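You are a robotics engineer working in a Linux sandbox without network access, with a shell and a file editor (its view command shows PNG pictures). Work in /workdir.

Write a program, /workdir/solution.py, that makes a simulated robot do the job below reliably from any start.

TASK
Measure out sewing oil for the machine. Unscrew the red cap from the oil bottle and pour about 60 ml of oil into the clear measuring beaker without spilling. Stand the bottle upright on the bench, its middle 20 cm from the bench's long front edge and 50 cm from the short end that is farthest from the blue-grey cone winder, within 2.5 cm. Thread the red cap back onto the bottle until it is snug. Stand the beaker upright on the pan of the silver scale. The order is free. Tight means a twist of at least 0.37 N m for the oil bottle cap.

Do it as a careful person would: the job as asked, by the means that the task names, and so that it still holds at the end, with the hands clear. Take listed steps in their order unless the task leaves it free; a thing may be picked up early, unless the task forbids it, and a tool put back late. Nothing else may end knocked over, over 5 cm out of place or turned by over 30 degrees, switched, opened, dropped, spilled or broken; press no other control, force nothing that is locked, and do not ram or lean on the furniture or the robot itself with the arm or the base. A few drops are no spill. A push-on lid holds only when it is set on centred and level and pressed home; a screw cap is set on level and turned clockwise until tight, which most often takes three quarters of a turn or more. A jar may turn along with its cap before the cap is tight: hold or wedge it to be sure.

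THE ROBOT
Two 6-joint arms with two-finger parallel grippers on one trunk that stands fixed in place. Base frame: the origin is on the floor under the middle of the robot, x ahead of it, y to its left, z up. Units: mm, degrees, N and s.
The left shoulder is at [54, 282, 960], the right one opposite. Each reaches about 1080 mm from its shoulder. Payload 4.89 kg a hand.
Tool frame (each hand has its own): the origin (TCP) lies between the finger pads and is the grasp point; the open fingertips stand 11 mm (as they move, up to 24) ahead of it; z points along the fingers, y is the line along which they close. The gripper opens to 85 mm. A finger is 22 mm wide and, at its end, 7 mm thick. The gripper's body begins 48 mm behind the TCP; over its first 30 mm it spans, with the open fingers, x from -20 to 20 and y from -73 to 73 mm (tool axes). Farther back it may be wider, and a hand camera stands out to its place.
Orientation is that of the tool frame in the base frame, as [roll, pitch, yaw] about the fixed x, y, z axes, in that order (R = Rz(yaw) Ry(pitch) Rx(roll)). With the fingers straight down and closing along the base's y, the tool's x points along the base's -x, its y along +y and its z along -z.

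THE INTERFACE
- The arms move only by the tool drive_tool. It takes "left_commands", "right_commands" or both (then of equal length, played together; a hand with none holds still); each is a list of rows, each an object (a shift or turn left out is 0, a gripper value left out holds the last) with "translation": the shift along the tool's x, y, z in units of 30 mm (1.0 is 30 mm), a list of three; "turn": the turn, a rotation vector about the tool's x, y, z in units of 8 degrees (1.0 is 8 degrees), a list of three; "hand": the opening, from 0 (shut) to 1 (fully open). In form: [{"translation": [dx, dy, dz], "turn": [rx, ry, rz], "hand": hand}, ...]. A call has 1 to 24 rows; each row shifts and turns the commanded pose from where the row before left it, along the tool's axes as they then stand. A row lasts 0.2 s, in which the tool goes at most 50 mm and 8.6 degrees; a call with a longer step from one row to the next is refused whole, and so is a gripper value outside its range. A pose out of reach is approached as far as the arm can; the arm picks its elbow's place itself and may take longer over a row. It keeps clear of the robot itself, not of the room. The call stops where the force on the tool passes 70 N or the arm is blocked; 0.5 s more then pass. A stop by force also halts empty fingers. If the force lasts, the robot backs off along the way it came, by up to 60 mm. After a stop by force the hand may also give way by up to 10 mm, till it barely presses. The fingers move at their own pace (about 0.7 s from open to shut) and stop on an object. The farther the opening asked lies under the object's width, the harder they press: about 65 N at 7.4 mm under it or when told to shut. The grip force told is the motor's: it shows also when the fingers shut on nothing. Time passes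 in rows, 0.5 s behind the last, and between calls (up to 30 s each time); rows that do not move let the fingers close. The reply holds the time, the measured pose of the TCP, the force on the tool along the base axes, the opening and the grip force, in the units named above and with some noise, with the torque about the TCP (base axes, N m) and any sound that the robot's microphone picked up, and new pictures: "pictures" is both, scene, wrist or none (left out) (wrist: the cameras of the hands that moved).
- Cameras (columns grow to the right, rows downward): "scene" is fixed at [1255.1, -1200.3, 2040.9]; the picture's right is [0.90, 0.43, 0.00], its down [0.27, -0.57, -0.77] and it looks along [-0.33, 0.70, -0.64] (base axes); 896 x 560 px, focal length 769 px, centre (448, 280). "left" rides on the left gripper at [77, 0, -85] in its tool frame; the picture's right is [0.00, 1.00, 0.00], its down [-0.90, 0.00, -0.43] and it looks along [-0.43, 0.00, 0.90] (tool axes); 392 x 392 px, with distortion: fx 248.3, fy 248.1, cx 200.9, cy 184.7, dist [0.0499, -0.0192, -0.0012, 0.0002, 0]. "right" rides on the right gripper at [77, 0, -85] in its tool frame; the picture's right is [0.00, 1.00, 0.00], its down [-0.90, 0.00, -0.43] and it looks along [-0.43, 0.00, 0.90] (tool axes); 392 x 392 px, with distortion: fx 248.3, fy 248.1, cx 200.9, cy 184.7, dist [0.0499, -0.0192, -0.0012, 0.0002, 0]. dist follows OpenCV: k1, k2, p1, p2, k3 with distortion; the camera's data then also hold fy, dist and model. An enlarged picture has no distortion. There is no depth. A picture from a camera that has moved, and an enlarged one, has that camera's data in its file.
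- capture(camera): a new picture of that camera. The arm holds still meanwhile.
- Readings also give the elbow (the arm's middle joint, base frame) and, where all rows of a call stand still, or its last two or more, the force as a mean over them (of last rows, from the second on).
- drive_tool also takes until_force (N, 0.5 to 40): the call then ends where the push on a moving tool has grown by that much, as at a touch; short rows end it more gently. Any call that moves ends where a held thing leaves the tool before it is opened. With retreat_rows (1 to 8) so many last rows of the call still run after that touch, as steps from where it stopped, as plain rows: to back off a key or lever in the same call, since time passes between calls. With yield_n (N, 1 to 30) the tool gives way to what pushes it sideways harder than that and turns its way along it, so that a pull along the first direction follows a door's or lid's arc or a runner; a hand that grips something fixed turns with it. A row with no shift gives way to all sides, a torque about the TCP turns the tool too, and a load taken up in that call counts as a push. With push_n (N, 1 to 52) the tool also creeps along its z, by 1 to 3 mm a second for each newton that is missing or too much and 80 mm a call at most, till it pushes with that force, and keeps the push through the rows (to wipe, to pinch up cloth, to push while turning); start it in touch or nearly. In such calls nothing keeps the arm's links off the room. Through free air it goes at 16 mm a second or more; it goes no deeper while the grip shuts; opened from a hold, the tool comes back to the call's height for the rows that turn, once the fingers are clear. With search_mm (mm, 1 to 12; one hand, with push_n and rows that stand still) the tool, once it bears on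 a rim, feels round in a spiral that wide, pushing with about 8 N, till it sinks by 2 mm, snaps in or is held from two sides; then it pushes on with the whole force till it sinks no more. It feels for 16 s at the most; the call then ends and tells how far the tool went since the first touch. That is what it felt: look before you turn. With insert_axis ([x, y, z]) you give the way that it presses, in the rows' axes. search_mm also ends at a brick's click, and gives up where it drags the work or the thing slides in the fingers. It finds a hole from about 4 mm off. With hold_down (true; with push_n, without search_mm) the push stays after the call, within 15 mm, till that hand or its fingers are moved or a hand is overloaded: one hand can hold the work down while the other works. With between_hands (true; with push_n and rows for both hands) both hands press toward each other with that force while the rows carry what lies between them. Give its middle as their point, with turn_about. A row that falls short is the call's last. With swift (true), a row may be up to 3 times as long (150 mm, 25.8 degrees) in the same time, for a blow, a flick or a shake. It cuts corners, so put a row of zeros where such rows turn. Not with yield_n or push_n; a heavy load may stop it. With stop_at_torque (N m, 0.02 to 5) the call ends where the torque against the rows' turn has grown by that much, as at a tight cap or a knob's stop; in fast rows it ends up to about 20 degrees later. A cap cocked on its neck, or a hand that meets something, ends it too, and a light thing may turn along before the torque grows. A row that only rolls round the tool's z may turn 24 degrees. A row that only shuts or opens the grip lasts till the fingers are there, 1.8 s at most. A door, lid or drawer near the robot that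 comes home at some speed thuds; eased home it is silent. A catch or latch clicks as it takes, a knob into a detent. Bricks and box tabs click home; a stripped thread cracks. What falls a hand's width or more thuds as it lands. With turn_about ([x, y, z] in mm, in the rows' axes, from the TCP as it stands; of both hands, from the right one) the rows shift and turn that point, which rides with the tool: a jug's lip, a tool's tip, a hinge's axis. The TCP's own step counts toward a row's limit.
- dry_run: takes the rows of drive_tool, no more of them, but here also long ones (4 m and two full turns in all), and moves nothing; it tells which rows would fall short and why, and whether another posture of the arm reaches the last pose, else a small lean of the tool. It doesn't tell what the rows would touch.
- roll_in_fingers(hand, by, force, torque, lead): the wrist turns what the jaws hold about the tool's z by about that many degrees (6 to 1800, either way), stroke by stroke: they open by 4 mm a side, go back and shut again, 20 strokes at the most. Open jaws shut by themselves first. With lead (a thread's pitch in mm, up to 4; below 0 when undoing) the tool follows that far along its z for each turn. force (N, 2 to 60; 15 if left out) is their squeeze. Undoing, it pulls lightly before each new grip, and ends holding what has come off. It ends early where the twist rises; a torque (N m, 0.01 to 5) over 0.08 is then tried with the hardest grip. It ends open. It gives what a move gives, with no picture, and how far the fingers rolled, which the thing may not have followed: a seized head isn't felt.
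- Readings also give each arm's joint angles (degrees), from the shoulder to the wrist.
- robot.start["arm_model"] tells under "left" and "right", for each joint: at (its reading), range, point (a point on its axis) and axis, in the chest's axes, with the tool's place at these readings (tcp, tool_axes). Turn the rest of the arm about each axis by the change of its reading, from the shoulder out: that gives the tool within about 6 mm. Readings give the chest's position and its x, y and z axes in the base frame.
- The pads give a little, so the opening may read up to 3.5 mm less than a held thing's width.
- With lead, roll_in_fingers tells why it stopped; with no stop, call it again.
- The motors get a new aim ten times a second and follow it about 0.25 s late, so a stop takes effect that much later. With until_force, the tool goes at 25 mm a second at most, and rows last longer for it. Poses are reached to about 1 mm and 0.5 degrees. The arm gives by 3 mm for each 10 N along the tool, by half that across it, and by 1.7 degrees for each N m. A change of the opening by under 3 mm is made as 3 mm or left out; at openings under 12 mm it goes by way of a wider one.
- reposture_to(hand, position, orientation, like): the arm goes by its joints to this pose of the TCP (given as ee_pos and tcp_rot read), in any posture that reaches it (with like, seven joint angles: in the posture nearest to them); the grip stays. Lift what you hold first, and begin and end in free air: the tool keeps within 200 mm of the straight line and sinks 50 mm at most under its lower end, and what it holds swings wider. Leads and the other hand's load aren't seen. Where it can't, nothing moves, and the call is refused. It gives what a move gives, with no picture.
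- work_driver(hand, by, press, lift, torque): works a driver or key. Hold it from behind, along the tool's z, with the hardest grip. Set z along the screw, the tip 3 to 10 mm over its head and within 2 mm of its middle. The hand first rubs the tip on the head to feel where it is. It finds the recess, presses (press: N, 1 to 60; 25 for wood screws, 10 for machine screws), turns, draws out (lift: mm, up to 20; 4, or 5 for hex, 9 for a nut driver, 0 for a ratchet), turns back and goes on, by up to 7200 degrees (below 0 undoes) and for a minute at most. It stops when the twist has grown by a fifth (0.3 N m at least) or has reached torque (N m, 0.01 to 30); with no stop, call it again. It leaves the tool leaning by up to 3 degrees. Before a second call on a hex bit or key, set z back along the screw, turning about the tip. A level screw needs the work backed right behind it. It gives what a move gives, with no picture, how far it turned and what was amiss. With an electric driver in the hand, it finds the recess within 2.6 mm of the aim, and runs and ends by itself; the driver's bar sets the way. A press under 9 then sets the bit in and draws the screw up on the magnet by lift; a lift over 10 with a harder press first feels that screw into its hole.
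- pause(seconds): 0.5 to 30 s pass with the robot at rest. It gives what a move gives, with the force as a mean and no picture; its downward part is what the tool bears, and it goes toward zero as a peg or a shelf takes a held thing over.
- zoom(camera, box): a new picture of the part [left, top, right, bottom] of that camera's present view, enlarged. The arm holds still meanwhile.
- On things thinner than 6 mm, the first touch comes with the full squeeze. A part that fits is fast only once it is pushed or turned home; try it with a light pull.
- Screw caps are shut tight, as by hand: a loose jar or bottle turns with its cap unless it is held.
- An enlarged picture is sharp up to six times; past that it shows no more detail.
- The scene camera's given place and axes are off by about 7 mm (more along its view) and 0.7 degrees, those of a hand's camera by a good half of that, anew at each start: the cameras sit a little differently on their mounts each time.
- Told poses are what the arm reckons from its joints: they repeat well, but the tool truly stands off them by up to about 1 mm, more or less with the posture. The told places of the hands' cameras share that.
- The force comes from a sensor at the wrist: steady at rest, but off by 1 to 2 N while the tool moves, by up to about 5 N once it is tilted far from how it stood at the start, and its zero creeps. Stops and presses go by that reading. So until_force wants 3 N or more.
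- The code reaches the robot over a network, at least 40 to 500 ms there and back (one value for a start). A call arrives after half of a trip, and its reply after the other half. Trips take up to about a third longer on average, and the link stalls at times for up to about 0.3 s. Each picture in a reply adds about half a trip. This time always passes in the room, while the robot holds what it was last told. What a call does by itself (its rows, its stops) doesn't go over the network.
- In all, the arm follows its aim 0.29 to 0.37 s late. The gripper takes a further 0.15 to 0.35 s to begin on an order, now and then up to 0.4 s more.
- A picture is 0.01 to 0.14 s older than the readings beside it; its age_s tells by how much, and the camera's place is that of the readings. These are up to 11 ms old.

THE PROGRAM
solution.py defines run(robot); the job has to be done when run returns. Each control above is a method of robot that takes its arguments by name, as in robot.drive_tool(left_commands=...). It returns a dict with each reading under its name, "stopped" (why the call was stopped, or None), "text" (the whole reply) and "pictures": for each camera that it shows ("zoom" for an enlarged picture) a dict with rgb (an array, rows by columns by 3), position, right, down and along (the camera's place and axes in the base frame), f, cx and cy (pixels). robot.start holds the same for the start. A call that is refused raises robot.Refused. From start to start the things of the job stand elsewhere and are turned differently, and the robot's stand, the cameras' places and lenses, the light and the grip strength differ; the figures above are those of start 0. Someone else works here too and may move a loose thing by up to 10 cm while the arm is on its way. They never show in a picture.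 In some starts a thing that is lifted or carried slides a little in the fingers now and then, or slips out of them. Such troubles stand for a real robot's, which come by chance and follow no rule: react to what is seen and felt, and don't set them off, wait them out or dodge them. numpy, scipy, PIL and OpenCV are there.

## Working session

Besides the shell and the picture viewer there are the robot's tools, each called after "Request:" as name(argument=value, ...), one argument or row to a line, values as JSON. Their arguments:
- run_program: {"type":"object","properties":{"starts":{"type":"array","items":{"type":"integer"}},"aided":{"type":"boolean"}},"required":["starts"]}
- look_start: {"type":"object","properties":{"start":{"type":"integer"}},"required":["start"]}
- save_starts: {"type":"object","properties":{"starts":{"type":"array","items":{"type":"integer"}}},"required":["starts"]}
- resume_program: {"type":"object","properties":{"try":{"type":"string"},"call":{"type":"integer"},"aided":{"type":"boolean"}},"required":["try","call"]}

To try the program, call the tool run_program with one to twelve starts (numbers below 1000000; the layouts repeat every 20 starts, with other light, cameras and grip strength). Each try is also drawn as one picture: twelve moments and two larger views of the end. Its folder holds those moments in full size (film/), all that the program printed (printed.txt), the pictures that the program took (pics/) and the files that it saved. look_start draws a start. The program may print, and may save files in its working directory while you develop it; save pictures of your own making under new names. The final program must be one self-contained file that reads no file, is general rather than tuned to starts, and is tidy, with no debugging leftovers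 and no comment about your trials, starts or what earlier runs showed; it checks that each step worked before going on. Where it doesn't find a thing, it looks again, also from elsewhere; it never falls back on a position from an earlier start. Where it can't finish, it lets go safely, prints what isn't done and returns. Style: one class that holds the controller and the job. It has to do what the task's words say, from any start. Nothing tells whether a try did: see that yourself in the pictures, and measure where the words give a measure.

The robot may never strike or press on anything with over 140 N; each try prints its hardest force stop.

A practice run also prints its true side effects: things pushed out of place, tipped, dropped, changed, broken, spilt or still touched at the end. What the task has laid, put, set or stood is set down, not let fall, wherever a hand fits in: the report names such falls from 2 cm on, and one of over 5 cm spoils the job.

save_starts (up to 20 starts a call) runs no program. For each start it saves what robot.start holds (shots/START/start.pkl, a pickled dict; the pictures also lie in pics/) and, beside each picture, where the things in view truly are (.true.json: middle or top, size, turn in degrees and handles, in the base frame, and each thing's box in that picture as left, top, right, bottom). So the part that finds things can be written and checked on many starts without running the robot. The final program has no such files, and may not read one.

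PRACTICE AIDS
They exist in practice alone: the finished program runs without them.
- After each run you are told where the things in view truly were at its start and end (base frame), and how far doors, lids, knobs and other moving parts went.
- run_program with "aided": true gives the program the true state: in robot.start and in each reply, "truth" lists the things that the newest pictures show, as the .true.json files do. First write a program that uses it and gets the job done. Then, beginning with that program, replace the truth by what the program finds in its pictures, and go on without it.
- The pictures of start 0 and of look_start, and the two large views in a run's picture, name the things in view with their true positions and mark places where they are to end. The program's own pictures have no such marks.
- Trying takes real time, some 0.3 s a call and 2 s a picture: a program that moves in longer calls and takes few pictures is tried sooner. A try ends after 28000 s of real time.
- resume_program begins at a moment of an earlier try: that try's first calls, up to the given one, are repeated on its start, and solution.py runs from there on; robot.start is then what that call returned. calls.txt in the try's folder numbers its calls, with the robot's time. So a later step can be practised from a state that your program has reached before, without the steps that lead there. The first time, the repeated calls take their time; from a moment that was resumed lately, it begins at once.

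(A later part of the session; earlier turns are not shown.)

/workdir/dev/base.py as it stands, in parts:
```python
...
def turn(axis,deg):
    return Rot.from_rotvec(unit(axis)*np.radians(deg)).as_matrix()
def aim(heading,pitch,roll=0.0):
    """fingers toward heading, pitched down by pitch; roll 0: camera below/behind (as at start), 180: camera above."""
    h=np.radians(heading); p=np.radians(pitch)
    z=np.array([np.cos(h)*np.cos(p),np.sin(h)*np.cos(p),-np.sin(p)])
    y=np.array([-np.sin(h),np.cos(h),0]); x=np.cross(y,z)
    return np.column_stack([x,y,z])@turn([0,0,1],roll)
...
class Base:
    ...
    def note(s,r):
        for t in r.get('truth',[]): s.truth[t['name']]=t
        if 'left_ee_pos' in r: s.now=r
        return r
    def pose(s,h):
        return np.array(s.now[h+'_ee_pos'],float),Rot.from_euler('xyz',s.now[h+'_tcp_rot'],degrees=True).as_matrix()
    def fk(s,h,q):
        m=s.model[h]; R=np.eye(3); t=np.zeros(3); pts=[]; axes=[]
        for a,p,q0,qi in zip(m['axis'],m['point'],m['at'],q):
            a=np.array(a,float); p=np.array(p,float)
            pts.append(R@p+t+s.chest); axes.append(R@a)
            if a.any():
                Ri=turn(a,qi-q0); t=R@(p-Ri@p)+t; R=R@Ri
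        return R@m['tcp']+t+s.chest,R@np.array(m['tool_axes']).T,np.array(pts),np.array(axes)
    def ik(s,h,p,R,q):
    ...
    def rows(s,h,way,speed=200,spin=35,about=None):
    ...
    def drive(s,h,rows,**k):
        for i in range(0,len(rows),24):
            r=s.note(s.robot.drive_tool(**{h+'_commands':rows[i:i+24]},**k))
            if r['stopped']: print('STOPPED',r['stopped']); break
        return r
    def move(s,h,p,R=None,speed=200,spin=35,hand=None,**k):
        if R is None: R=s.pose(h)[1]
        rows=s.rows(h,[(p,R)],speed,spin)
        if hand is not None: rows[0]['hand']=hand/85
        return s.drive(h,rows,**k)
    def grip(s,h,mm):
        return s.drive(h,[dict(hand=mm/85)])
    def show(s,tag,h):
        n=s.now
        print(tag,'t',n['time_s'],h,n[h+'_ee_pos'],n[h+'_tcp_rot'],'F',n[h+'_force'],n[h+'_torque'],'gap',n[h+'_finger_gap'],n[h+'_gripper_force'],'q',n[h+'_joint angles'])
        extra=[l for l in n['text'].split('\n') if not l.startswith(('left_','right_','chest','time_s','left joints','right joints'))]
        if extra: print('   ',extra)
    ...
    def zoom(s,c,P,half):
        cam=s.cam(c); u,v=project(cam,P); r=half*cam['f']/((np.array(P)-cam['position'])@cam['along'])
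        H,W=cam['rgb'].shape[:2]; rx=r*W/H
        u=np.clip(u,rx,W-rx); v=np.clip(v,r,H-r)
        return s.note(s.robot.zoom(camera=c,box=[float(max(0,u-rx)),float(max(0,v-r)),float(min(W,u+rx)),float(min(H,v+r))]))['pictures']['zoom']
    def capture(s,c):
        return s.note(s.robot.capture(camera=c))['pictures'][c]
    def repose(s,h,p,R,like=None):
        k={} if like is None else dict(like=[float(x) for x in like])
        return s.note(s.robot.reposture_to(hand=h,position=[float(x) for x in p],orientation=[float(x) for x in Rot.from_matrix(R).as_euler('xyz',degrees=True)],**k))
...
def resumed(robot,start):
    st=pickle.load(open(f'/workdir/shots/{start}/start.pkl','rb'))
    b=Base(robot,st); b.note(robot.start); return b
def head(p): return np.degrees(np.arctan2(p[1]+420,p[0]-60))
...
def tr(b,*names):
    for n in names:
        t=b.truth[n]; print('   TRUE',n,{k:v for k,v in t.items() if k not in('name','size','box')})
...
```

```bash
cd /workdir/dev && python3 - <<'E'
from base import *
P=pickle.load(open('../runs/008_start0/P.pkl','rb'))
ims=[cv2.resize(cv2.normalize(P[k]['rgb'][::-1,::-1,::-1].copy(),None,0,255,cv2.NORM_MINMAX),(700,700),interpolation=cv2.INTER_CUBIC) for k in 'abce']
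cv2.imwrite('v.png',np.vstack([np.hstack(ims[:2]),np.hstack(ims[2:])]))
E
```

```text
(no output)
```

View /workdir/dev/v.png

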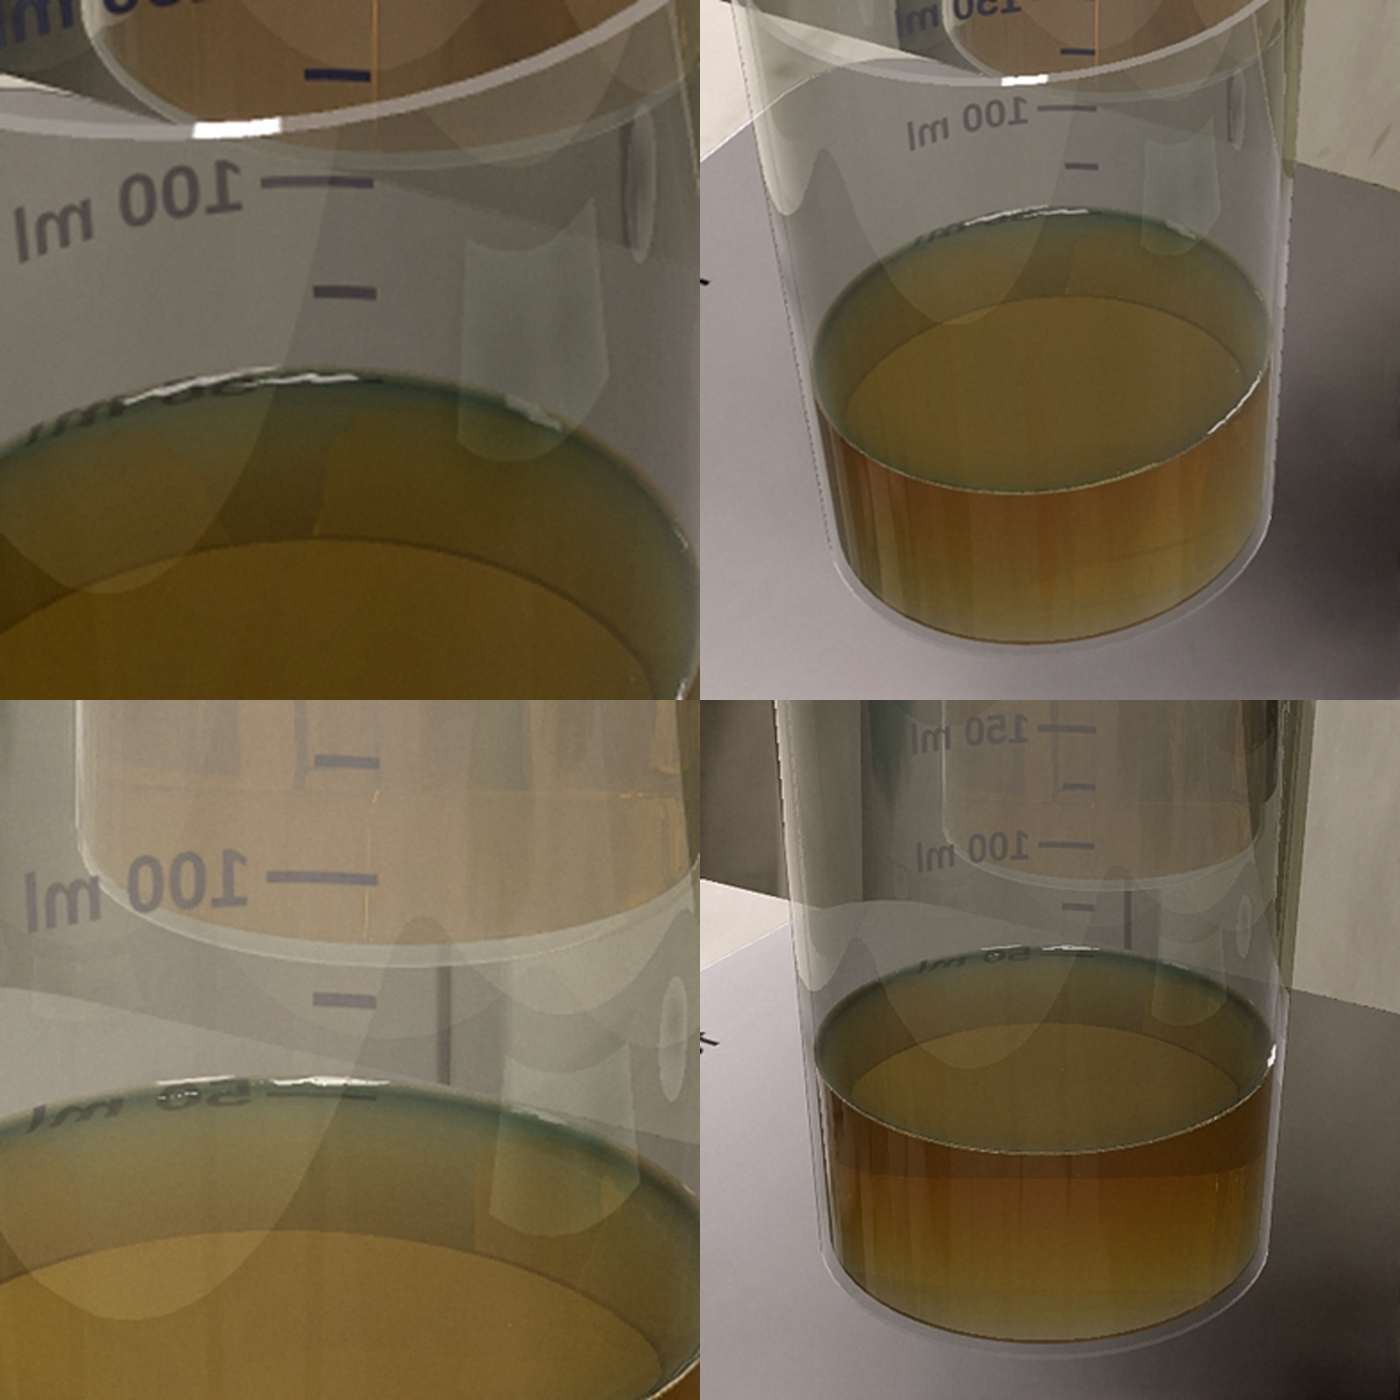

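```bash
cd /workdir && cat > solution.py <<'E'
import sys; sys.path.insert(0,'/workdir/dev')
from base import *
def run(robot):
    b=resumed(robot,0); P={}
    G=np.array([740,200,800.])
    b.move('left',[650,300,1150],aim(-55,90))
    b.drive('right',b.rows('right',[([860,-290,919],aim(25,0,180)),([800,-180,919],aim(18,0,180)),(G+[0,0,99],aim(head(G),0,180))],130))
    b.move('right',G+[0,0,81],speed=20,until_force=4); b.show('down','right')
    P['a']=b.capture('right'); tr(b,'sewing oil bottle')
    b.move('left',[740.2,199.9,1010],aim(-55,90))
    b.drive('left',[dict(turn=[0,0,-2.5])]*9); b.show('above','left')
    P['b']=b.capture('left');tr(b,'oil bottle cap')
    b.move('left',[740.2,199.9,965],speed=10,until_force=4); b.show('touch','left')
    P['c']=b.capture('right');tr(b,'oil bottle cap')
    for i in range(7):
        r=b.drive('left',[dict(turn=[0,0,1.25])]*4,push_n=6,stop_at_torque=0.25); b.show('turn','left'); b.capture('right'); tr(b,'oil bottle cap')
        if r['stopped']: break
    P['d']=b.capture('right')
    b.note(robot.roll_in_fingers(hand='left',by=540,force=30,lead=3,torque=0.5)); b.show('roll','left')
    P['e']=b.capture('right'); tr(b,'oil bottle cap','sewing oil bottle')
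    b.grip('left',0)
    for i in range(6):
        r=b.drive('left',[dict(turn=[0,0,0.4])]*1); b.show('try','left'); b.capture('right'); tr(b,'oil bottle cap','sewing oil bottle')
        if b.now['left_torque'][2]>0.55: break
    pickle.dump(P,open('P.pkl','wb'))
E
```

```text
(no output)
```

Request:
resume_program(
  try="007_start0",
  call=108,
  aided=true,
)

```text
start 0: the program ran to its end; ended at 184 s after 30 calls; force stops 0; side effects: oil bottle is still touched; oil bottle/cap is still touched; picture: runs/009_start0/film.png
truly, at the start (base frame, mm): sewing oil bottle middle [828.0, 97.0, 879.0], turned 103.0 degrees; measuring beaker middle [648.0, 131.0, 843.0], turned 72.0 degrees; work bench top top [770.0, 450.0, 800.0], turned -90.0 degrees; bench scale pan top [978.0, -190.0, 818.0], turned -90.0 degrees; oil bottle cap middle [828.0, 97.0, 953.0], turned 103.0 degrees
truly, at the end (base frame, mm): sewing oil bottle middle [740.0, 199.0, 879.0], turned 114.0 degrees; measuring beaker middle [977.0, -191.0, 861.0], turned 42.0 degrees; work bench top top [770.0, 450.0, 800.0], turned -90.0 degrees; bench scale pan top [978.0, -190.0, 818.0], turned -90.0 degrees; oil bottle cap middle [740.0, 199.0, 954.0], turned -160.0 degrees; sponge middle [1060.0, 140.0, 816.0]; gauge plunger middle [960.0, 500.0, 983.0], slid to 49.8 (shut 0.0, open 50.0); print button middle [1123.0, 248.0, 897.0], slid to -0.0 (shut 0.0, open 5.0); thread cone middle [1100.0, 30.0, 884.0], turned 30.0 degrees
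truly, parts that move: bench scale tare button slides from 0 (shut) to 2 (open) mm: -0 at the start, -0 to -0 on the way, -0 at the end; print button slides from 0 (shut) to 5 (open) mm: -0 at the start, -0 to -0 on the way, -0 at the end; gauge plunger slides from 0 (shut) to 50 (open) mm: 49.8 at the start, 49.8 to 49.8 on the way, 49.8 at the end; thickness gauge needle turns from -5 (shut) to 305 (open) degrees: 298.8 at the start, 298.8 to 298.8 on the way, 298.8 at the end
 'foot_top_z': [948.0, 964.0]}
turn t 162.2 left [740.1, 199.7, 973.0] [-179.8, 0.0, -174.8] F [-0.7, 0.2, 4.5] [0.02, 0.05, 0.03] gap 29.7 64.9 q [7.1, 31.9, 0.0, 73.7, 105.7, 89.8, 12.2]
   TRUE oil bottle cap {'centre': [740.0, 199.0, 955.0], 'yaw': -8.0, 'tilt': 0, 'foot_top_z': [947.0, 963.0]}
turn t 163.8 left [740.0, 200.4, 972.6] [-179.7, 0.0, 145.1] F [-0.9, -0.6, 4.3] [0.09, 0.0, 0.03] gap 29.7 65.0 q [7.0, 32.0, 0.0, 73.7, 105.5, 89.7, -27.9]
   TRUE oil bottle cap {'centre': [740.0, 199.0, 955.0], 'yaw': -49.0, 'tilt': 0, 'foot_top_z': [947.0, 963.0]}
turn t 165.4 left [740.0, 200.4, 972.2] [-179.9, 0.0, 105.1] F [-0.6, -0.3, 4.6] [-0.02, 0.17, 0.03] gap 29.7 64.6 q [7.1, 32.0, 0.0, 73.7, 105.6, 90.0, -67.8]
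   TRUE oil bottle cap {'centre': [740.0, 199.0, 954.0], 'yaw': -89.0, 'tilt': 0, 'foot_top_z': [946.0, 962.0]}
turn t 166.9 left [740.7, 200.3, 971.5] [-179.7, 0.0, 65.1] F [-0.5, 0.0, 5.0] [0.05, 0.0, 0.05] gap 29.7 64.5 q [7.1, 32.2, 0.0, 73.4, 105.3, 90.1, -107.8]
   TRUE oil bottle cap {'centre': [740.0, 199.0, 954.0], 'yaw': -129.0, 'tilt': 0, 'foot_top_z': [946.0, 962.0]}
STOPPED stopped in row 4 (left hand): the torque grew by the amount asked; the commanded pose is now the measured one
turn t 168.3 left [740.6, 200.4, 971.3] [-179.7, 0.0, 48.2] F [-0.2, -0.5, 0.4] [0.17, -0.02, -0.45] gap 29.7 64.7 q [7.1, 32.1, 0.0, 73.5, 105.4, 90.1, -124.7]
    ['stopped in row 4 (left hand): the torque grew by the amount asked; the commanded pose is now the measured one']
   TRUE oil bottle cap {'centre': [740.0, 199.0, 954.0], 'yaw': -145.0, 'tilt': 0, 'foot_top_z': [946.0, 962.0]}
roll t 181.4 left [740.6, 200.2, 971.3] [-179.6, 0.0, 40.6] F [-0.4, -0.5, 0.6] [0.08, -0.08, 0.0] gap 44.0 0.1 q [7.2, 32.2, 0.0, 73.5, 105.4, 90.2, -132.3]
    ['fingers rolled: 1.0', 'strokes: 2', 'stopped: the twist at the wrist rose to the torque asked for']
   TRUE oil bottle cap {'centre': [740.0, 199.0, 954.0], 'yaw': -158.0, 'tilt': 0, 'foot_top_z': [946.0, 962.0]}
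   TRUE sewing oil bottle {'centre': [740.0, 199.0, 879.0], 'yaw': 116.0, 'tilt': 0, 'foot_top_z': [800.0, 958.0]}
try t 183.8 left [740.7, 200.1, 971.4] [-179.7, 0.0, 38.7] F [0.0, -1.3, 0.3] [0.02, -0.09, 0.69] gap 29.3 64.5 q [7.2, 32.2, 0.0, 73.5, 105.4, 90.2, -134.2]
   TRUE oil bottle cap {'centre': [740.0, 199.0, 954.0], 'yaw': -160.0, 'tilt': 0, 'foot_top_z': [946.0, 962.0]}
   TRUE sewing oil bottle {'centre': [740.0, 199.0, 879.0], 'yaw': 114.0, 'tilt': 0, 'foot_top_z': [800.0, 958.0]}
```

```bash
cd /workdir && cut -c1-200 $(ls -d runs/* | tail -1)/printed.txt | head -24
```

```text
STOPPED stopped in row 5 (right hand): the force on the tool changed by as much as was asked; the commanded pose now lies on the row's line, as far along as the tool got
down t 148.2 right [740.6, 199.4, 883.3] [5.0, -89.9, -142.9] F [2.7, 0.2, 4.0] [-0.29, 0.37, 0.14] gap 51.7 51.9 q [31.0, 54.1, 0.0, 71.1, 35.4, -78.9, 0.0]
    ["stopped in row 5 (right hand): the force on the tool changed by as much as was asked; the commanded pose now lies on the row's line, as far along as the tool got"]
   TRUE sewing oil bottle {'centre': [741.0, 199.0, 879.0], 'yaw': 116.0, 'tilt': 0, 'foot_top_z': [800.0, 958.0]}
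above t 152.5 left [740.2, 199.8, 1009.2] [179.8, 0.1, -55.2] F [-0.2, -0.4, 0.3] [0.06, -0.04, 0.0] gap 29.7 64.9 q [7.1, 30.8, 0.0, 69.9, 100.6, 89.9, 132.0]
   TRUE oil bottle cap {'centre': [740.0, 199.0, 991.0], 'yaw': 111.0, 'tilt': 1, 'foot_top_z': [983.0, 1000.0]}
STOPPED stopped in row 21 (left hand): the force on the tool changed by as much as was asked; the commanded pose now lies on the row's line, as far along as the tool got
touch t 157.4 left [740.6, 199.7, 974.4] [-179.7, 0.0, -55.3] F [-0.3, -0.4, 0.8] [0.08, -0.06, 0.03] gap 29.7 64.6 q [7.2, 31.9, 0.0, 73.7, 105.8, 90.2, 131.9]
    ["stopped in row 21 (left hand): the force on the tool changed by as much as was asked; the commanded pose now lies on the row's line, as far along as the tool got"]
   TRUE oil bottle cap {'centre': [740.0, 199.0, 957.0], 'yaw': 111.0, 'tilt': 0, 'foot_top_z': [948.0, 965.0]}
turn t 159.1 left [740.4, 199.8, 974.0] [-179.7, -0.1, -94.9] F [-0.7, -1.0, 3.5] [0.15, -0.03, 0.05] gap 29.7 64.2 q [7.1, 31.8, 0.0, 73.9, 106.0, 89.9, 92.2]
   TRUE oil bottle cap {'centre': [740.0, 199.0, 956.0], 'yaw': 71.0, 'tilt': 0, 'foot_top_z': [948.0, 964.0]}
turn t 160.6 left [740.0, 199.7, 973.4] [-179.7, 0.0, -135.0] F [-0.9, -1.4, 6.0] [-0.01, -0.02, 0.05] gap 29.7 64.8 q [7.1, 31.8, 0.0, 74.0, 106.0, 89.8, 52.1]
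   TRUE oil bottle cap {'centre': [740.0, 199.0, 956.0], 'yaw': 31.0, 'tilt': 0, 'foot_top_z': [948.0, 964.0]}
turn t 162.2 left [740.1, 199.7, 973.0] [-179.8, 0.0, -174.8] F [-0.7, 0.2, 4.5] [0.02, 0.05, 0.03] gap 29.7 64.9 q [7.1, 31.9, 0.0, 73.7, 105.7, 89.8, 12.2]
   TRUE oil bottle cap {'centre': [740.0, 199.0, 955.0], 'yaw': -8.0, 'tilt': 0, 'foot_top_z': [947.0, 963.0]}
turn t 163.8 left [740.0, 200.4, 972.6] [-179.7, 0.0, 145.1] F [-0.9, -0.6, 4.3] [0.09, 0.0, 0.03] gap 29.7 65.0 q [7.0, 32.0, 0.0, 73.7, 105.5, 89.7, -27.9]
   TRUE oil bottle cap {'centre': [740.0, 199.0, 955.0], 'yaw': -49.0, 'tilt': 0, 'foot_top_z': [947.0, 963.0]}
turn t 165.4 left [740.0, 200.4, 972.2] [-179.9, 0.0, 105.1] F [-0.6, -0.3, 4.6] [-0.02, 0.17, 0.03] gap 29.7 64.6 q [7.1, 32.0, 0.0, 73.7, 105.6, 90.0, -67.8]
   TRUE oil bottle cap {'centre': [740.0, 199.0, 954.0], 'yaw': -89.0, 'tilt': 0, 'foot_top_z': [946.0, 962.0]}
turn t 166.9 left [740.7, 200.3, 971.5] [-179.7, 0.0, 65.1] F [-0.5, 0.0, 5.0] [0.05, 0.0, 0.05] gap 29.7 64.5 q [7.1, 32.2, 0.0, 73.4, 105.3, 90.1, -107.8]
   TRUE oil bottle cap {'centre': [740.0, 199.0, 954.0], 'yaw': -129.0, 'tilt': 0, 'foot_top_z': [946.0, 962.0]}
STOPPED stopped in row 4 (left hand): the torque grew by the amount asked; the commanded pose is now the measured one
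turn t 168.3 left [740.6, 200.4, 971.3] [-179.7, 0.0, 48.2] F [-0.2, -0.5, 0.4] [0.17, -0.02, -0.45] gap 29.7 64.7 q [7.1, 32.1, 0.0, 73.5, 105.4, 90.1, -124.7]
```

```bash
cd /workdir && cat > dev/aided.py <<'E'
from base import *
import copy
BOT,BEA,CAP='sewing oil bottle','measuring beaker','oil bottle cap'
HAND=np.array([(0,s*47,z,13) for s in(-1,1) for z in(3,-17)]+[(0,s*55,z,21) for s in(-1,1) for z in(-42,-70)]
  +[(0,0,z,43) for z in(-95,-130,-165,-200,-240)]+[(75,0,-98,23),(50,0,-115,12),(-47,0,-98,30)],float)
def gapto(S,posts):
    if not len(posts): return 999
    P=np.array(posts,float)
    d=np.hypot(S[:,None,0]-P[:,0],S[:,None,1]-P[:,1])-P[:,2]
    return (np.hypot(np.maximum(d,0),np.maximum(S[:,None,2]-P[:,3],0))-S[:,None,3]).min()
def balls(p,R,S=HAND): return np.c_[S[:,:3]@R.T+p,S[:,3]]
def gaze(eye,tg,lift=6):
    d=np.array(tg,float)-eye
    R=aim(np.degrees(np.arctan2(d[1],d[0])),np.degrees(np.arctan2(-d[2],np.hypot(d[0],d[1]))))@turn([0,1,0],lift)
    return np.array(eye,float)-R@[77,0,-85],R
class Aided(Base):
    def keep(s,k,pic,h=None):
        pic=dict(pic); pic['truth']=copy.deepcopy(s.truth); pic['pose']={x:s.pose(x) for x in('left','right')}; pic['gap']={x:s.now[x+'_finger_gap'] for x in('left','right')}; pic['cam']=h
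        while k in s.P: k+='+'
        s.P[k]=pic; return pic
    def cap_(s,k,c): return s.keep(k,s.capture(c),c)
    def zm(s,k,c,P,half): return s.keep(k,s.zoom(c,P,half),c)
    def at(s,n): return np.array(s.truth[n]['centre'],float)
    def log(s,tag,h,n):
        p,R=s.pose(h); t=s.truth[n]; o=s.now
        print(f"{tag:10s} t{o['time_s']:6.1f} {h[0]} gap {o[h+'_finger_gap']} F {o[h+'_gripper_force']} {n[-6:]} rel {(s.at(n)-p)@R} at {s.at(n)} tilt {t['tilt']}",[l for l in o['text'].split('\n') if 'sound' in l or 'heard' in l or 'mic' in l])
    def reach(s,h,p,R,q):
        q=s.ik(h,p,R,q)
        if q is None: return None
        rg=np.array(s.model[h]['range'])
        if ((q<rg[:,0]+5)|(q>rg[:,1]-5))[[0,1,3,4,5,6]].any() or q[3]<15 or abs(np.sin(np.radians(q[5])))<0.3: return None
        return q
    def plan_beaker(s,K,S,posts):
        best=None
        for pitch in(60,50):
            for dh in range(-90,91,10):
                R=aim(head(K)+dh,pitch)
                q=s.reach('right',K,R,[head(K)-10,40,0,80,150,90,0])
                if q is None: continue
                arm=np.c_[s.fk('right',q)[2][4:6],[60,60]]
                c=min(gapto(np.vstack([balls(K,R),arm])-np.r_[R[:,2]*d,0],posts) for d in(0,40,80,120))
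                sc=min(c,45)-0.15*abs(dh)-(pitch!=60)*2
                if best is None or sc>best[0]: best=(sc,c,dh,pitch,R)
        print('plan',best[:4]); return best[3],head(K)+best[2]
    def route(s,p0,h0,p1,h1,pitch,posts):
        best=None
        load=np.array([[0,0,-35,33],[0,0,5,36]],float)
        for via in [(p0+p1)/2]+[p0+[r*np.cos(a),r*np.sin(a),0] for r in(60,120,180) for a in np.radians(np.arange(0,360,30))]:
            for hv in(h0,(h0+h1)/2):
                c=999
                for (a,ha),(b,hb) in(((p0,h0),(via,hv)),((via,hv),(p1,h1))):
                    for t in np.linspace(.1,1,10):
                        p=a+(b-a)*t; c=min(c,gapto(np.vstack([balls(p,aim(ha+(hb-ha)*t,pitch)),load+np.r_[p,0]]),posts))
                sc=min(c,30)-0.03*(np.linalg.norm(via-p0)+np.linalg.norm(p1-via))
                if (best is None or sc>best[0]) and s.reach('right',via,aim(hv,pitch),s.now['right_joint angles']) is not None: best=(sc,c,via,hv)
        print('route',best); return [(best[2],aim(best[3],pitch)),(p1,aim(h1,pitch))]
    def roll_to(s,h,j,step=20,rise=0,**k):
        d=s.now[h+'_joint angles'][6]-j
        if h=='right': d=-d
        n=int(np.ceil(abs(d)/step))
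        return s.drive(h,[dict(turn=[0,0,d/n/8],translation=[0,0,rise*d/n/360/30])]*n,**k)
    def run(s):
        s.P={}
        try: s.job()
        finally: pickle.dump(s.P,open('P.pkl','wb'))
    def job(s):
        T=s.truth
        s.move('left',[600,250,1200],aim(0,90),speed=240); s.move('right',[600,-110,1200],aim(0,90),speed=240)
        s.cap_('sv_l','left'); s.cap_('sv_r','right'); s.cap_('sv_s','scene')
        S=np.array(T['bench scale pan']['top']); G=S+[-238,390,-18]
        for c in('left','right','scene'): s.zm('kz_'+c[0],c,s.at(BEA),110)
        s.zm('sc_r','right',S+[-18,0,0],170)
        s.move('left',[600,350,1080]); s.cap_('cal_l','left')
        s.move('left',[480,430,1200],aim(50,70),speed=240); s.cap_('wind','left')
        for attempt in range(4):
            s.capture('scene')
            K=s.at(BEA); K[2]=862; B=s.at(BOT); posts=[(B[0],B[1],28,961)]
            pitch,h0=s.plan_beaker(K,S,posts); R=aim(h0,pitch)
            s.move('right',K-R[:,2]*260,R,speed=240,hand=85); s.capture('right')
            for d in(170,70,0):
                if np.linalg.norm((s.at(BEA)-K)[:2])>4: print('BEAKER MOVED before',d,K,s.at(BEA),s.now['time_s']); s.move('right',K-R[:,2]*260); break
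                s.move('right',K-R[:,2]*d,R,speed=150 if d else 80); s.cap_('k%d'%d,'right')
                if d: s.zm('kz%d'%d,'right',K-[0,0,20],85)
            else:
                s.grip('right',63); s.capture('right'); s.log('gripped','right',BEA)
                s.move('right',K+[0,0,35],speed=80); s.capture('right'); s.log('lifted','right',BEA)
                B=s.at(BOT); posts=[(B[0],B[1],28,961)]
                s.drive('right',s.rows('right',s.route(K+[0,0,35],h0,S+[0,0,62+17],head(S),pitch,posts),150,35)); s.cap_('kover','right'); s.log('over','right',BEA)
                if s.now['right_finger_gap']<65: print('LOST BEAKER'); s.cap_('lost','scene'); s.move('right',s.pose('right')[0]+[0,0,200]); continue
                s.move('right',S+[0,0,62-5],speed=20,until_force=3); s.grip('right',85)
                p,R=s.pose('right'); s.move('right',p-R[:,2]*120,speed=120); s.cap_('kdone','right'); s.log('placed','right',BEA)
                s.move('right',p-R[:,2]*280,speed=240)
                break
        B=s.at(BOT); B[2]=884; R=aim(head(B),0,180); p=B-R[:,2]*200+[0,0,200]
        s.repose('right',p,R,s.ik('right',p,R,[20,50,0,70,30,-85,0]))
        for attempt in range(4):
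            s.cap_('b_hi','right')
            B=s.at(BOT); B[2]=884; R=aim(head(B),0,180)
            s.move('right',B-R[:,2]*170+[0,0,30],R,hand=85); s.cap_('b170','right')
            for d in(70,0):
                if np.linalg.norm((s.at(BOT)-B)[:2])>4: print('BOTTLE MOVED before',d,B,s.at(BOT),s.now['time_s']); s.move('right',B-R[:,2]*200+[0,0,150]); break
                s.move('right',B-R[:,2]*d,R,speed=120 if d else 70); s.cap_('b%d'%d,'right')
            else: break
        s.grip('right',0); s.cap_('bheld','right'); s.log('gripped','right',BOT)
        s.move('right',B+[0,0,15],speed=60); s.move('right',G+[0,0,99],aim(head(G),0,180),speed=120); s.capture('right'); s.log('over','right',BOT)
        s.move('right',G+[0,0,81],speed=20,until_force=4); s.cap_('bdown','right'); s.log('down','right',BOT)
        home=s.pose('right'); C=s.at(CAP)
        s.move('left',C+[0,0,90],aim(-20,90),hand=50); s.cap_('c_a','left'); s.zm('cz_a','left',C,40)
        s.roll_to('left',-165); s.cap_('c_b','left'); s.zm('cz_b','left',C,40)
        s.move('left',C+[0,0,18],speed=60); s.grip('left',0)
        s.roll_to('left',-150,step=4); print('break',s.now['left_torque'],s.now['right_torque'],s.now['right_gripper_force'],s.now['left_gripper_force']); y0=T[BOT]['yaw']
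        s.roll_to('left',-120,step=6,rise=3); print('after',s.now['left_torque'])
        s.roll_to('left',165,step=15,rise=3); s.capture('right'); print('end',s.now['left_torque'],s.now['left_force'],'bottle turned',T[BOT]['yaw']-y0)
        p,R=s.pose('left'); r=s.move('left',p+[0,0,20],speed=20,until_force=6); s.cap_('c_off','left'); s.cap_('n_off','right'); s.log('capoff','left',CAP)
        if r['stopped']: print('NOT OFF'); return
        s.move('left',p+[0,0,90]); s.roll_to('left',-30); s.capture('left'); s.log('capup','left',CAP)
        K=s.at(BEA); K[2]=818; D=S+[-104,15,0]
        s.move('left',*gaze(S+[-178,260,262],(D+K)/2+[0,0,20])); s.cap_('v','left'); s.log('view','left',CAP)
        s.zm('vk','left',K+[0,0,42],85); s.zm('vd','left',D,45)
        R0=aim(25,0,180); side=R0[:,1]
        def at(tilt,off,h):
            R=R0@turn([0,0,1],-tilt); lip=K+side*off+[0,0,85+h]
            return lip-R@[74,-12,0],R
        s.move('right',home[0]+[0,0,20],speed=60); s.capture('right'); s.log('lift','right',BOT)
        way=[(K+[-150,30,101],aim(18,0,180)),(K+[-110,-95,101],R0),at(0,75,92)]
        s.drive('right',s.rows('right',way,130)); s.cap_('n_0','right'); s.log('beside','right',BOT)
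        if s.now['right_finger_gap']<45: print('LOST BOTTLE'); return
        s.drive('right',s.rows('right',[at(15,60,80),at(30,42,60),at(45,25,42),at(55,12,32),at(70,10,24)],80,20)); s.cap_('n_70','right'); s.log('70','right',BOT)
        # tilt from the known fill is not available here: sweep slowly and keep the display pictures
        for t in range(73,92,3):
            s.move('right',*at(t,10,np.interp(t,[55,75,90],[32,20,18])),spin=8); s.note(s.robot.pause(seconds=1.0)); s.zm('d%d'%t,'left',D,45)
        s.cap_('n_91','right'); s.log('91','right',BOT)
        s.drive('right',s.rows('right',[at(70,10,24),at(55,12,32),at(45,25,42),at(30,42,60),at(15,60,80),at(0,75,92)],80,25))
        s.zm('dend','left',D,45); s.zm('kend','left',K+[0,0,42],85); s.log('poured','left',CAP)
        s.move('left',G+[-60,150,330],aim(-40,90))
        s.drive('right',s.rows('right',way[1::-1]+[(home[0]+[0,0,15],home[1])],130))
        s.move('right',home[0]+[0,0,-5],speed=20,until_force=4); s.cap_('n_home','right'); s.log('home','right',BOT)
        s.move('left',C+[0,0,60],aim(-40,90)); s.roll_to('left',165); s.cap_('c_on','left'); s.log('capback','left',CAP)
        if s.now['left_finger_gap']<25: print('LOST CAP'); return
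        s.move('left',s.pose('left')[0]-[0,0,22],speed=60)
        s.move('left',C+[0,0,12],speed=12,until_force=4); print('touch',s.pose('left')[0]-C)
        r=s.roll_to('left',-165,step=14,push_n=6,stop_at_torque=0.15); print('seated',s.now['left_joint angles'][6],s.now['left_torque'],s.pose('left')[0]-C)
        tq=[]
        for i in range(25):
            s.drive('left',[dict(turn=[0,0,0.25])]); tq.append(s.now['left_torque'][2])
            if tq[-1]>0.55: break
        print('tighten',tq)
        s.grip('left',50); s.move('left',s.pose('left')[0]+[0,0,100]); s.cap_('bfinal','right'); s.log('final','right',CAP)
        s.grip('right',85); p,R=s.pose('right'); s.move('right',p-R[:,2]*120,speed=100); s.cap_('bfree','right')
E
cat > solution.py <<'E'
import sys; sys.path.insert(0,'/workdir/dev')
from aided import *
def run(robot):
    Aided(robot).run()
E
```

```text
(no output)
```

Request:
run_program(
  starts=[1],
  aided=true,
)

```text
start 1: the program ran to its end; ended at 156 s after 126 calls; force stops 0; side effects: none; picture: runs/010_start1/film.png
truly, at the start (base frame, mm): sewing oil bottle middle [775.0, 145.0, 879.0], turned 91.0 degrees; measuring beaker middle [869.0, 170.0, 843.0], turned -123.0 degrees; work bench top top [770.0, 500.0, 800.0], turned -90.0 degrees; bench scale pan top [978.0, -140.0, 818.0], turned -90.0 degrees; oil bottle cap middle [775.0, 145.0, 953.0], turned 91.0 degrees; bench scale tare button middle [874.0, -195.0, 819.0], slid to -0.0 (shut 0.0, open 2.0)
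truly, at the end (base frame, mm): sewing oil bottle middle [741.0, 251.0, 879.0], turned 101.0 degrees; measuring beaker middle [978.0, -139.0, 861.0], turned 169.0 degrees; work bench top top [770.0, 500.0, 800.0], turned -90.0 degrees; bench scale pan top [978.0, -140.0, 818.0], turned -90.0 degrees; oil bottle cap middle [741.0, 251.0, 954.0], turned 122.0 degrees; gauge plunger middle [960.0, 550.0, 983.0], slid to 49.8 (shut 0.0, open 50.0); sponge middle [1060.0, 190.0, 816.0]; print button middle [1123.0, 298.0, 897.0], slid to -0.0 (shut 0.0, open 5.0); bench scale tare button middle [874.0, -195.0, 819.0], slid to -0.0 (shut 0.0, open 2.0); thread cone middle [1100.0, 80.0, 884.0], turned 30.0 degrees; bench scale middle [960.0, -140.0, 809.0], turned -90.0 degrees
truly, parts that move: bench scale tare button slides from 0 (shut) to 2 (open) mm: -0 at the start, -0 to -0 on the way, -0 at the end; gauge plunger slides from 0 (shut) to 50 (open) mm: 49.8 at the start, 49.8 to 49.8 on the way, 49.8 at the end; thickness gauge needle turns from -5 (shut) to 305 (open) degrees: 298.8 at the start, 298.8 to 298.8 on the way, 298.8 at the end; print button slides from 0 (shut) to 5 (open) mm: -0 at the start, -0 to -0 on the way, -0 at the end; printer lid turns from 0 (shut) to 105 (open) degrees: -0 at the start, -0 to -0 on the way, -0 at the end
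TOPPED stopped in row 6 (right hand): the force on the tool changed by as much as was asked; the commanded pose now lies on the row's line, as far along as the tool got
placed     t  30.8 r gap 85.1 F 0.2 beaker rel [ 11.7   0.4 134.2] at [ 978. -139.  861.] tilt 0 []
gripped    t  45.2 r gap 52.4 F 65.9 bottle rel [-4.9 -0.5  0.2] at [771. 150. 879.] tilt 0 []
over       t  48.3 r gap 52.4 F 65.5 bottle rel [-5.5 -0.8  0.6] at [740. 250. 893.] tilt 0 []
STOPPED stopped in row 5 (right hand): the force on the tool changed by as much as was asked; the commanded pose now lies on the row's line, as far along as the tool got
down       t  50.5 r gap 52.4 F 65.8 bottle rel [-5.  -0.1  0.9] at [741. 251. 879.] tilt 0 []
break [0.05, 0.01, -0.48] [0.13, 0.15, 0.51] 65.9 72.9
after [0.01, -0.01, -0.02]
end [0.08, 0.06, -0.02] [0.2, -0.1, 2.2] bottle turned 0.0
capoff     t  71.2 l gap 29.7 F 72.3 le cap rel [-0.3 -0.1 18.3] at [741. 251. 976.] tilt 0 []
capup      t  75.8 l gap 29.7 F 72.6 le cap rel [-0.6  0.2 18.6] at [ 742.  251. 1046.] tilt 0 []
view       t  78.3 l gap 29.7 F 73.0 le cap rel [-0.8 -0.2 19. ] at [ 856.    5. 1058.] tilt 43 []
lift       t  80.0 r gap 52.4 F 65.7 bottle rel [-4.9 -0.4  0.7] at [740. 251. 899.] tilt 0 []
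beside     t  87.2 r gap 52.4 F 65.6 bottle rel [-5.  -0.4  0.5] at [1015. -217.  916.] tilt 0 []
70         t  91.9 r gap 52.4 F 65.7 bottle rel [-4.8  0.3  0.6] at [1017. -219.  911.] tilt 70 []
91         t 112.8 r gap 52.4 F 64.4 bottle rel [-4.6 -0.3  0.7] at [1016. -219.  934.] tilt 91 []
poured     t 117.9 l gap 29.7 F 72.5 le cap rel [-1.2 -0.5 18.9] at [ 856.    5. 1058.] tilt 43 []
STOPPED stopped in row 5 (right hand): the force on the tool changed by as much as was asked; the commanded pose now lies on the row's line, as far along as the tool got
home       t 130.0 r gap 52.4 F 64.5 bottle rel [-5.2 -0.5  0.2] at [741. 251. 879.] tilt 0 []
capback    t 135.0 l gap 29.7 F 73.0 le cap rel [-0.8  0.4 19. ] at [740. 251. 995.] tilt 0 []
STOPPED stopped in row 6 (left hand): the force on the tool changed by as much as was asked; the commanded pose now lies on the row's line, as far along as the tool got
touch [ 0.  -0.1 30.8]
STOPPED stopped in row 24 (left hand): the torque grew by the amount asked; the commanded pose is now the measured one
seated -137.7 [0.09, 0.01, -0.38] [ 0.3  0.4 18.4]
tighten [0.1, 0.4, 0.46, 0.5, 0.57]
final      t 151.6 r gap 52.4 F 65.0 le cap rel [69.9 -0.1  1.1] at [741. 251. 954.] tilt 0 []
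```

```bash
cd /workdir; grep -v STOPPED $(ls -d runs/* | tail -1)/printed.txt | cut -c1-170 | head -14
```

```text
plan (np.float64(-21.1640243525445), np.float64(-11.664024352544502), 50, 50)
gripped    t  20.2 r gap 67.6 F 27.1 beaker rel [11.8  0.6 14.5] at [869. 170. 843.] tilt 0 []
lifted     t  21.8 r gap 67.6 F 28.0 beaker rel [11.1 -0.  14.5] at [869. 171. 878.] tilt 0 []
route (np.float64(-8.010906165357602), np.float64(2.0475601534957377), array([959. ,  14.1, 897. ]), np.float64(51.53268854918353))
over       t  25.5 r gap 67.6 F 27.6 beaker rel [12.   0.2 15. ] at [ 979. -140.  878.] tilt 1 []
placed     t  30.8 r gap 85.1 F 0.2 beaker rel [ 11.7   0.4 134.2] at [ 978. -139.  861.] tilt 0 []
gripped    t  45.2 r gap 52.4 F 65.9 bottle rel [-4.9 -0.5  0.2] at [771. 150. 879.] tilt 0 []
over       t  48.3 r gap 52.4 F 65.5 bottle rel [-5.5 -0.8  0.6] at [740. 250. 893.] tilt 0 []
down       t  50.5 r gap 52.4 F 65.8 bottle rel [-5.  -0.1  0.9] at [741. 251. 879.] tilt 0 []
break [0.05, 0.01, -0.48] [0.13, 0.15, 0.51] 65.9 72.9
after [0.01, -0.01, -0.02]
end [0.08, 0.06, -0.02] [0.2, -0.1, 2.2] bottle turned 0.0
capoff     t  71.2 l gap 29.7 F 72.3 le cap rel [-0.3 -0.1 18.3] at [741. 251. 976.] tilt 0 []
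capup      t  75.8 l gap 29.7 F 72.6 le cap rel [-0.6  0.2 18.6] at [ 742.  251. 1046.] tilt 0 []
```

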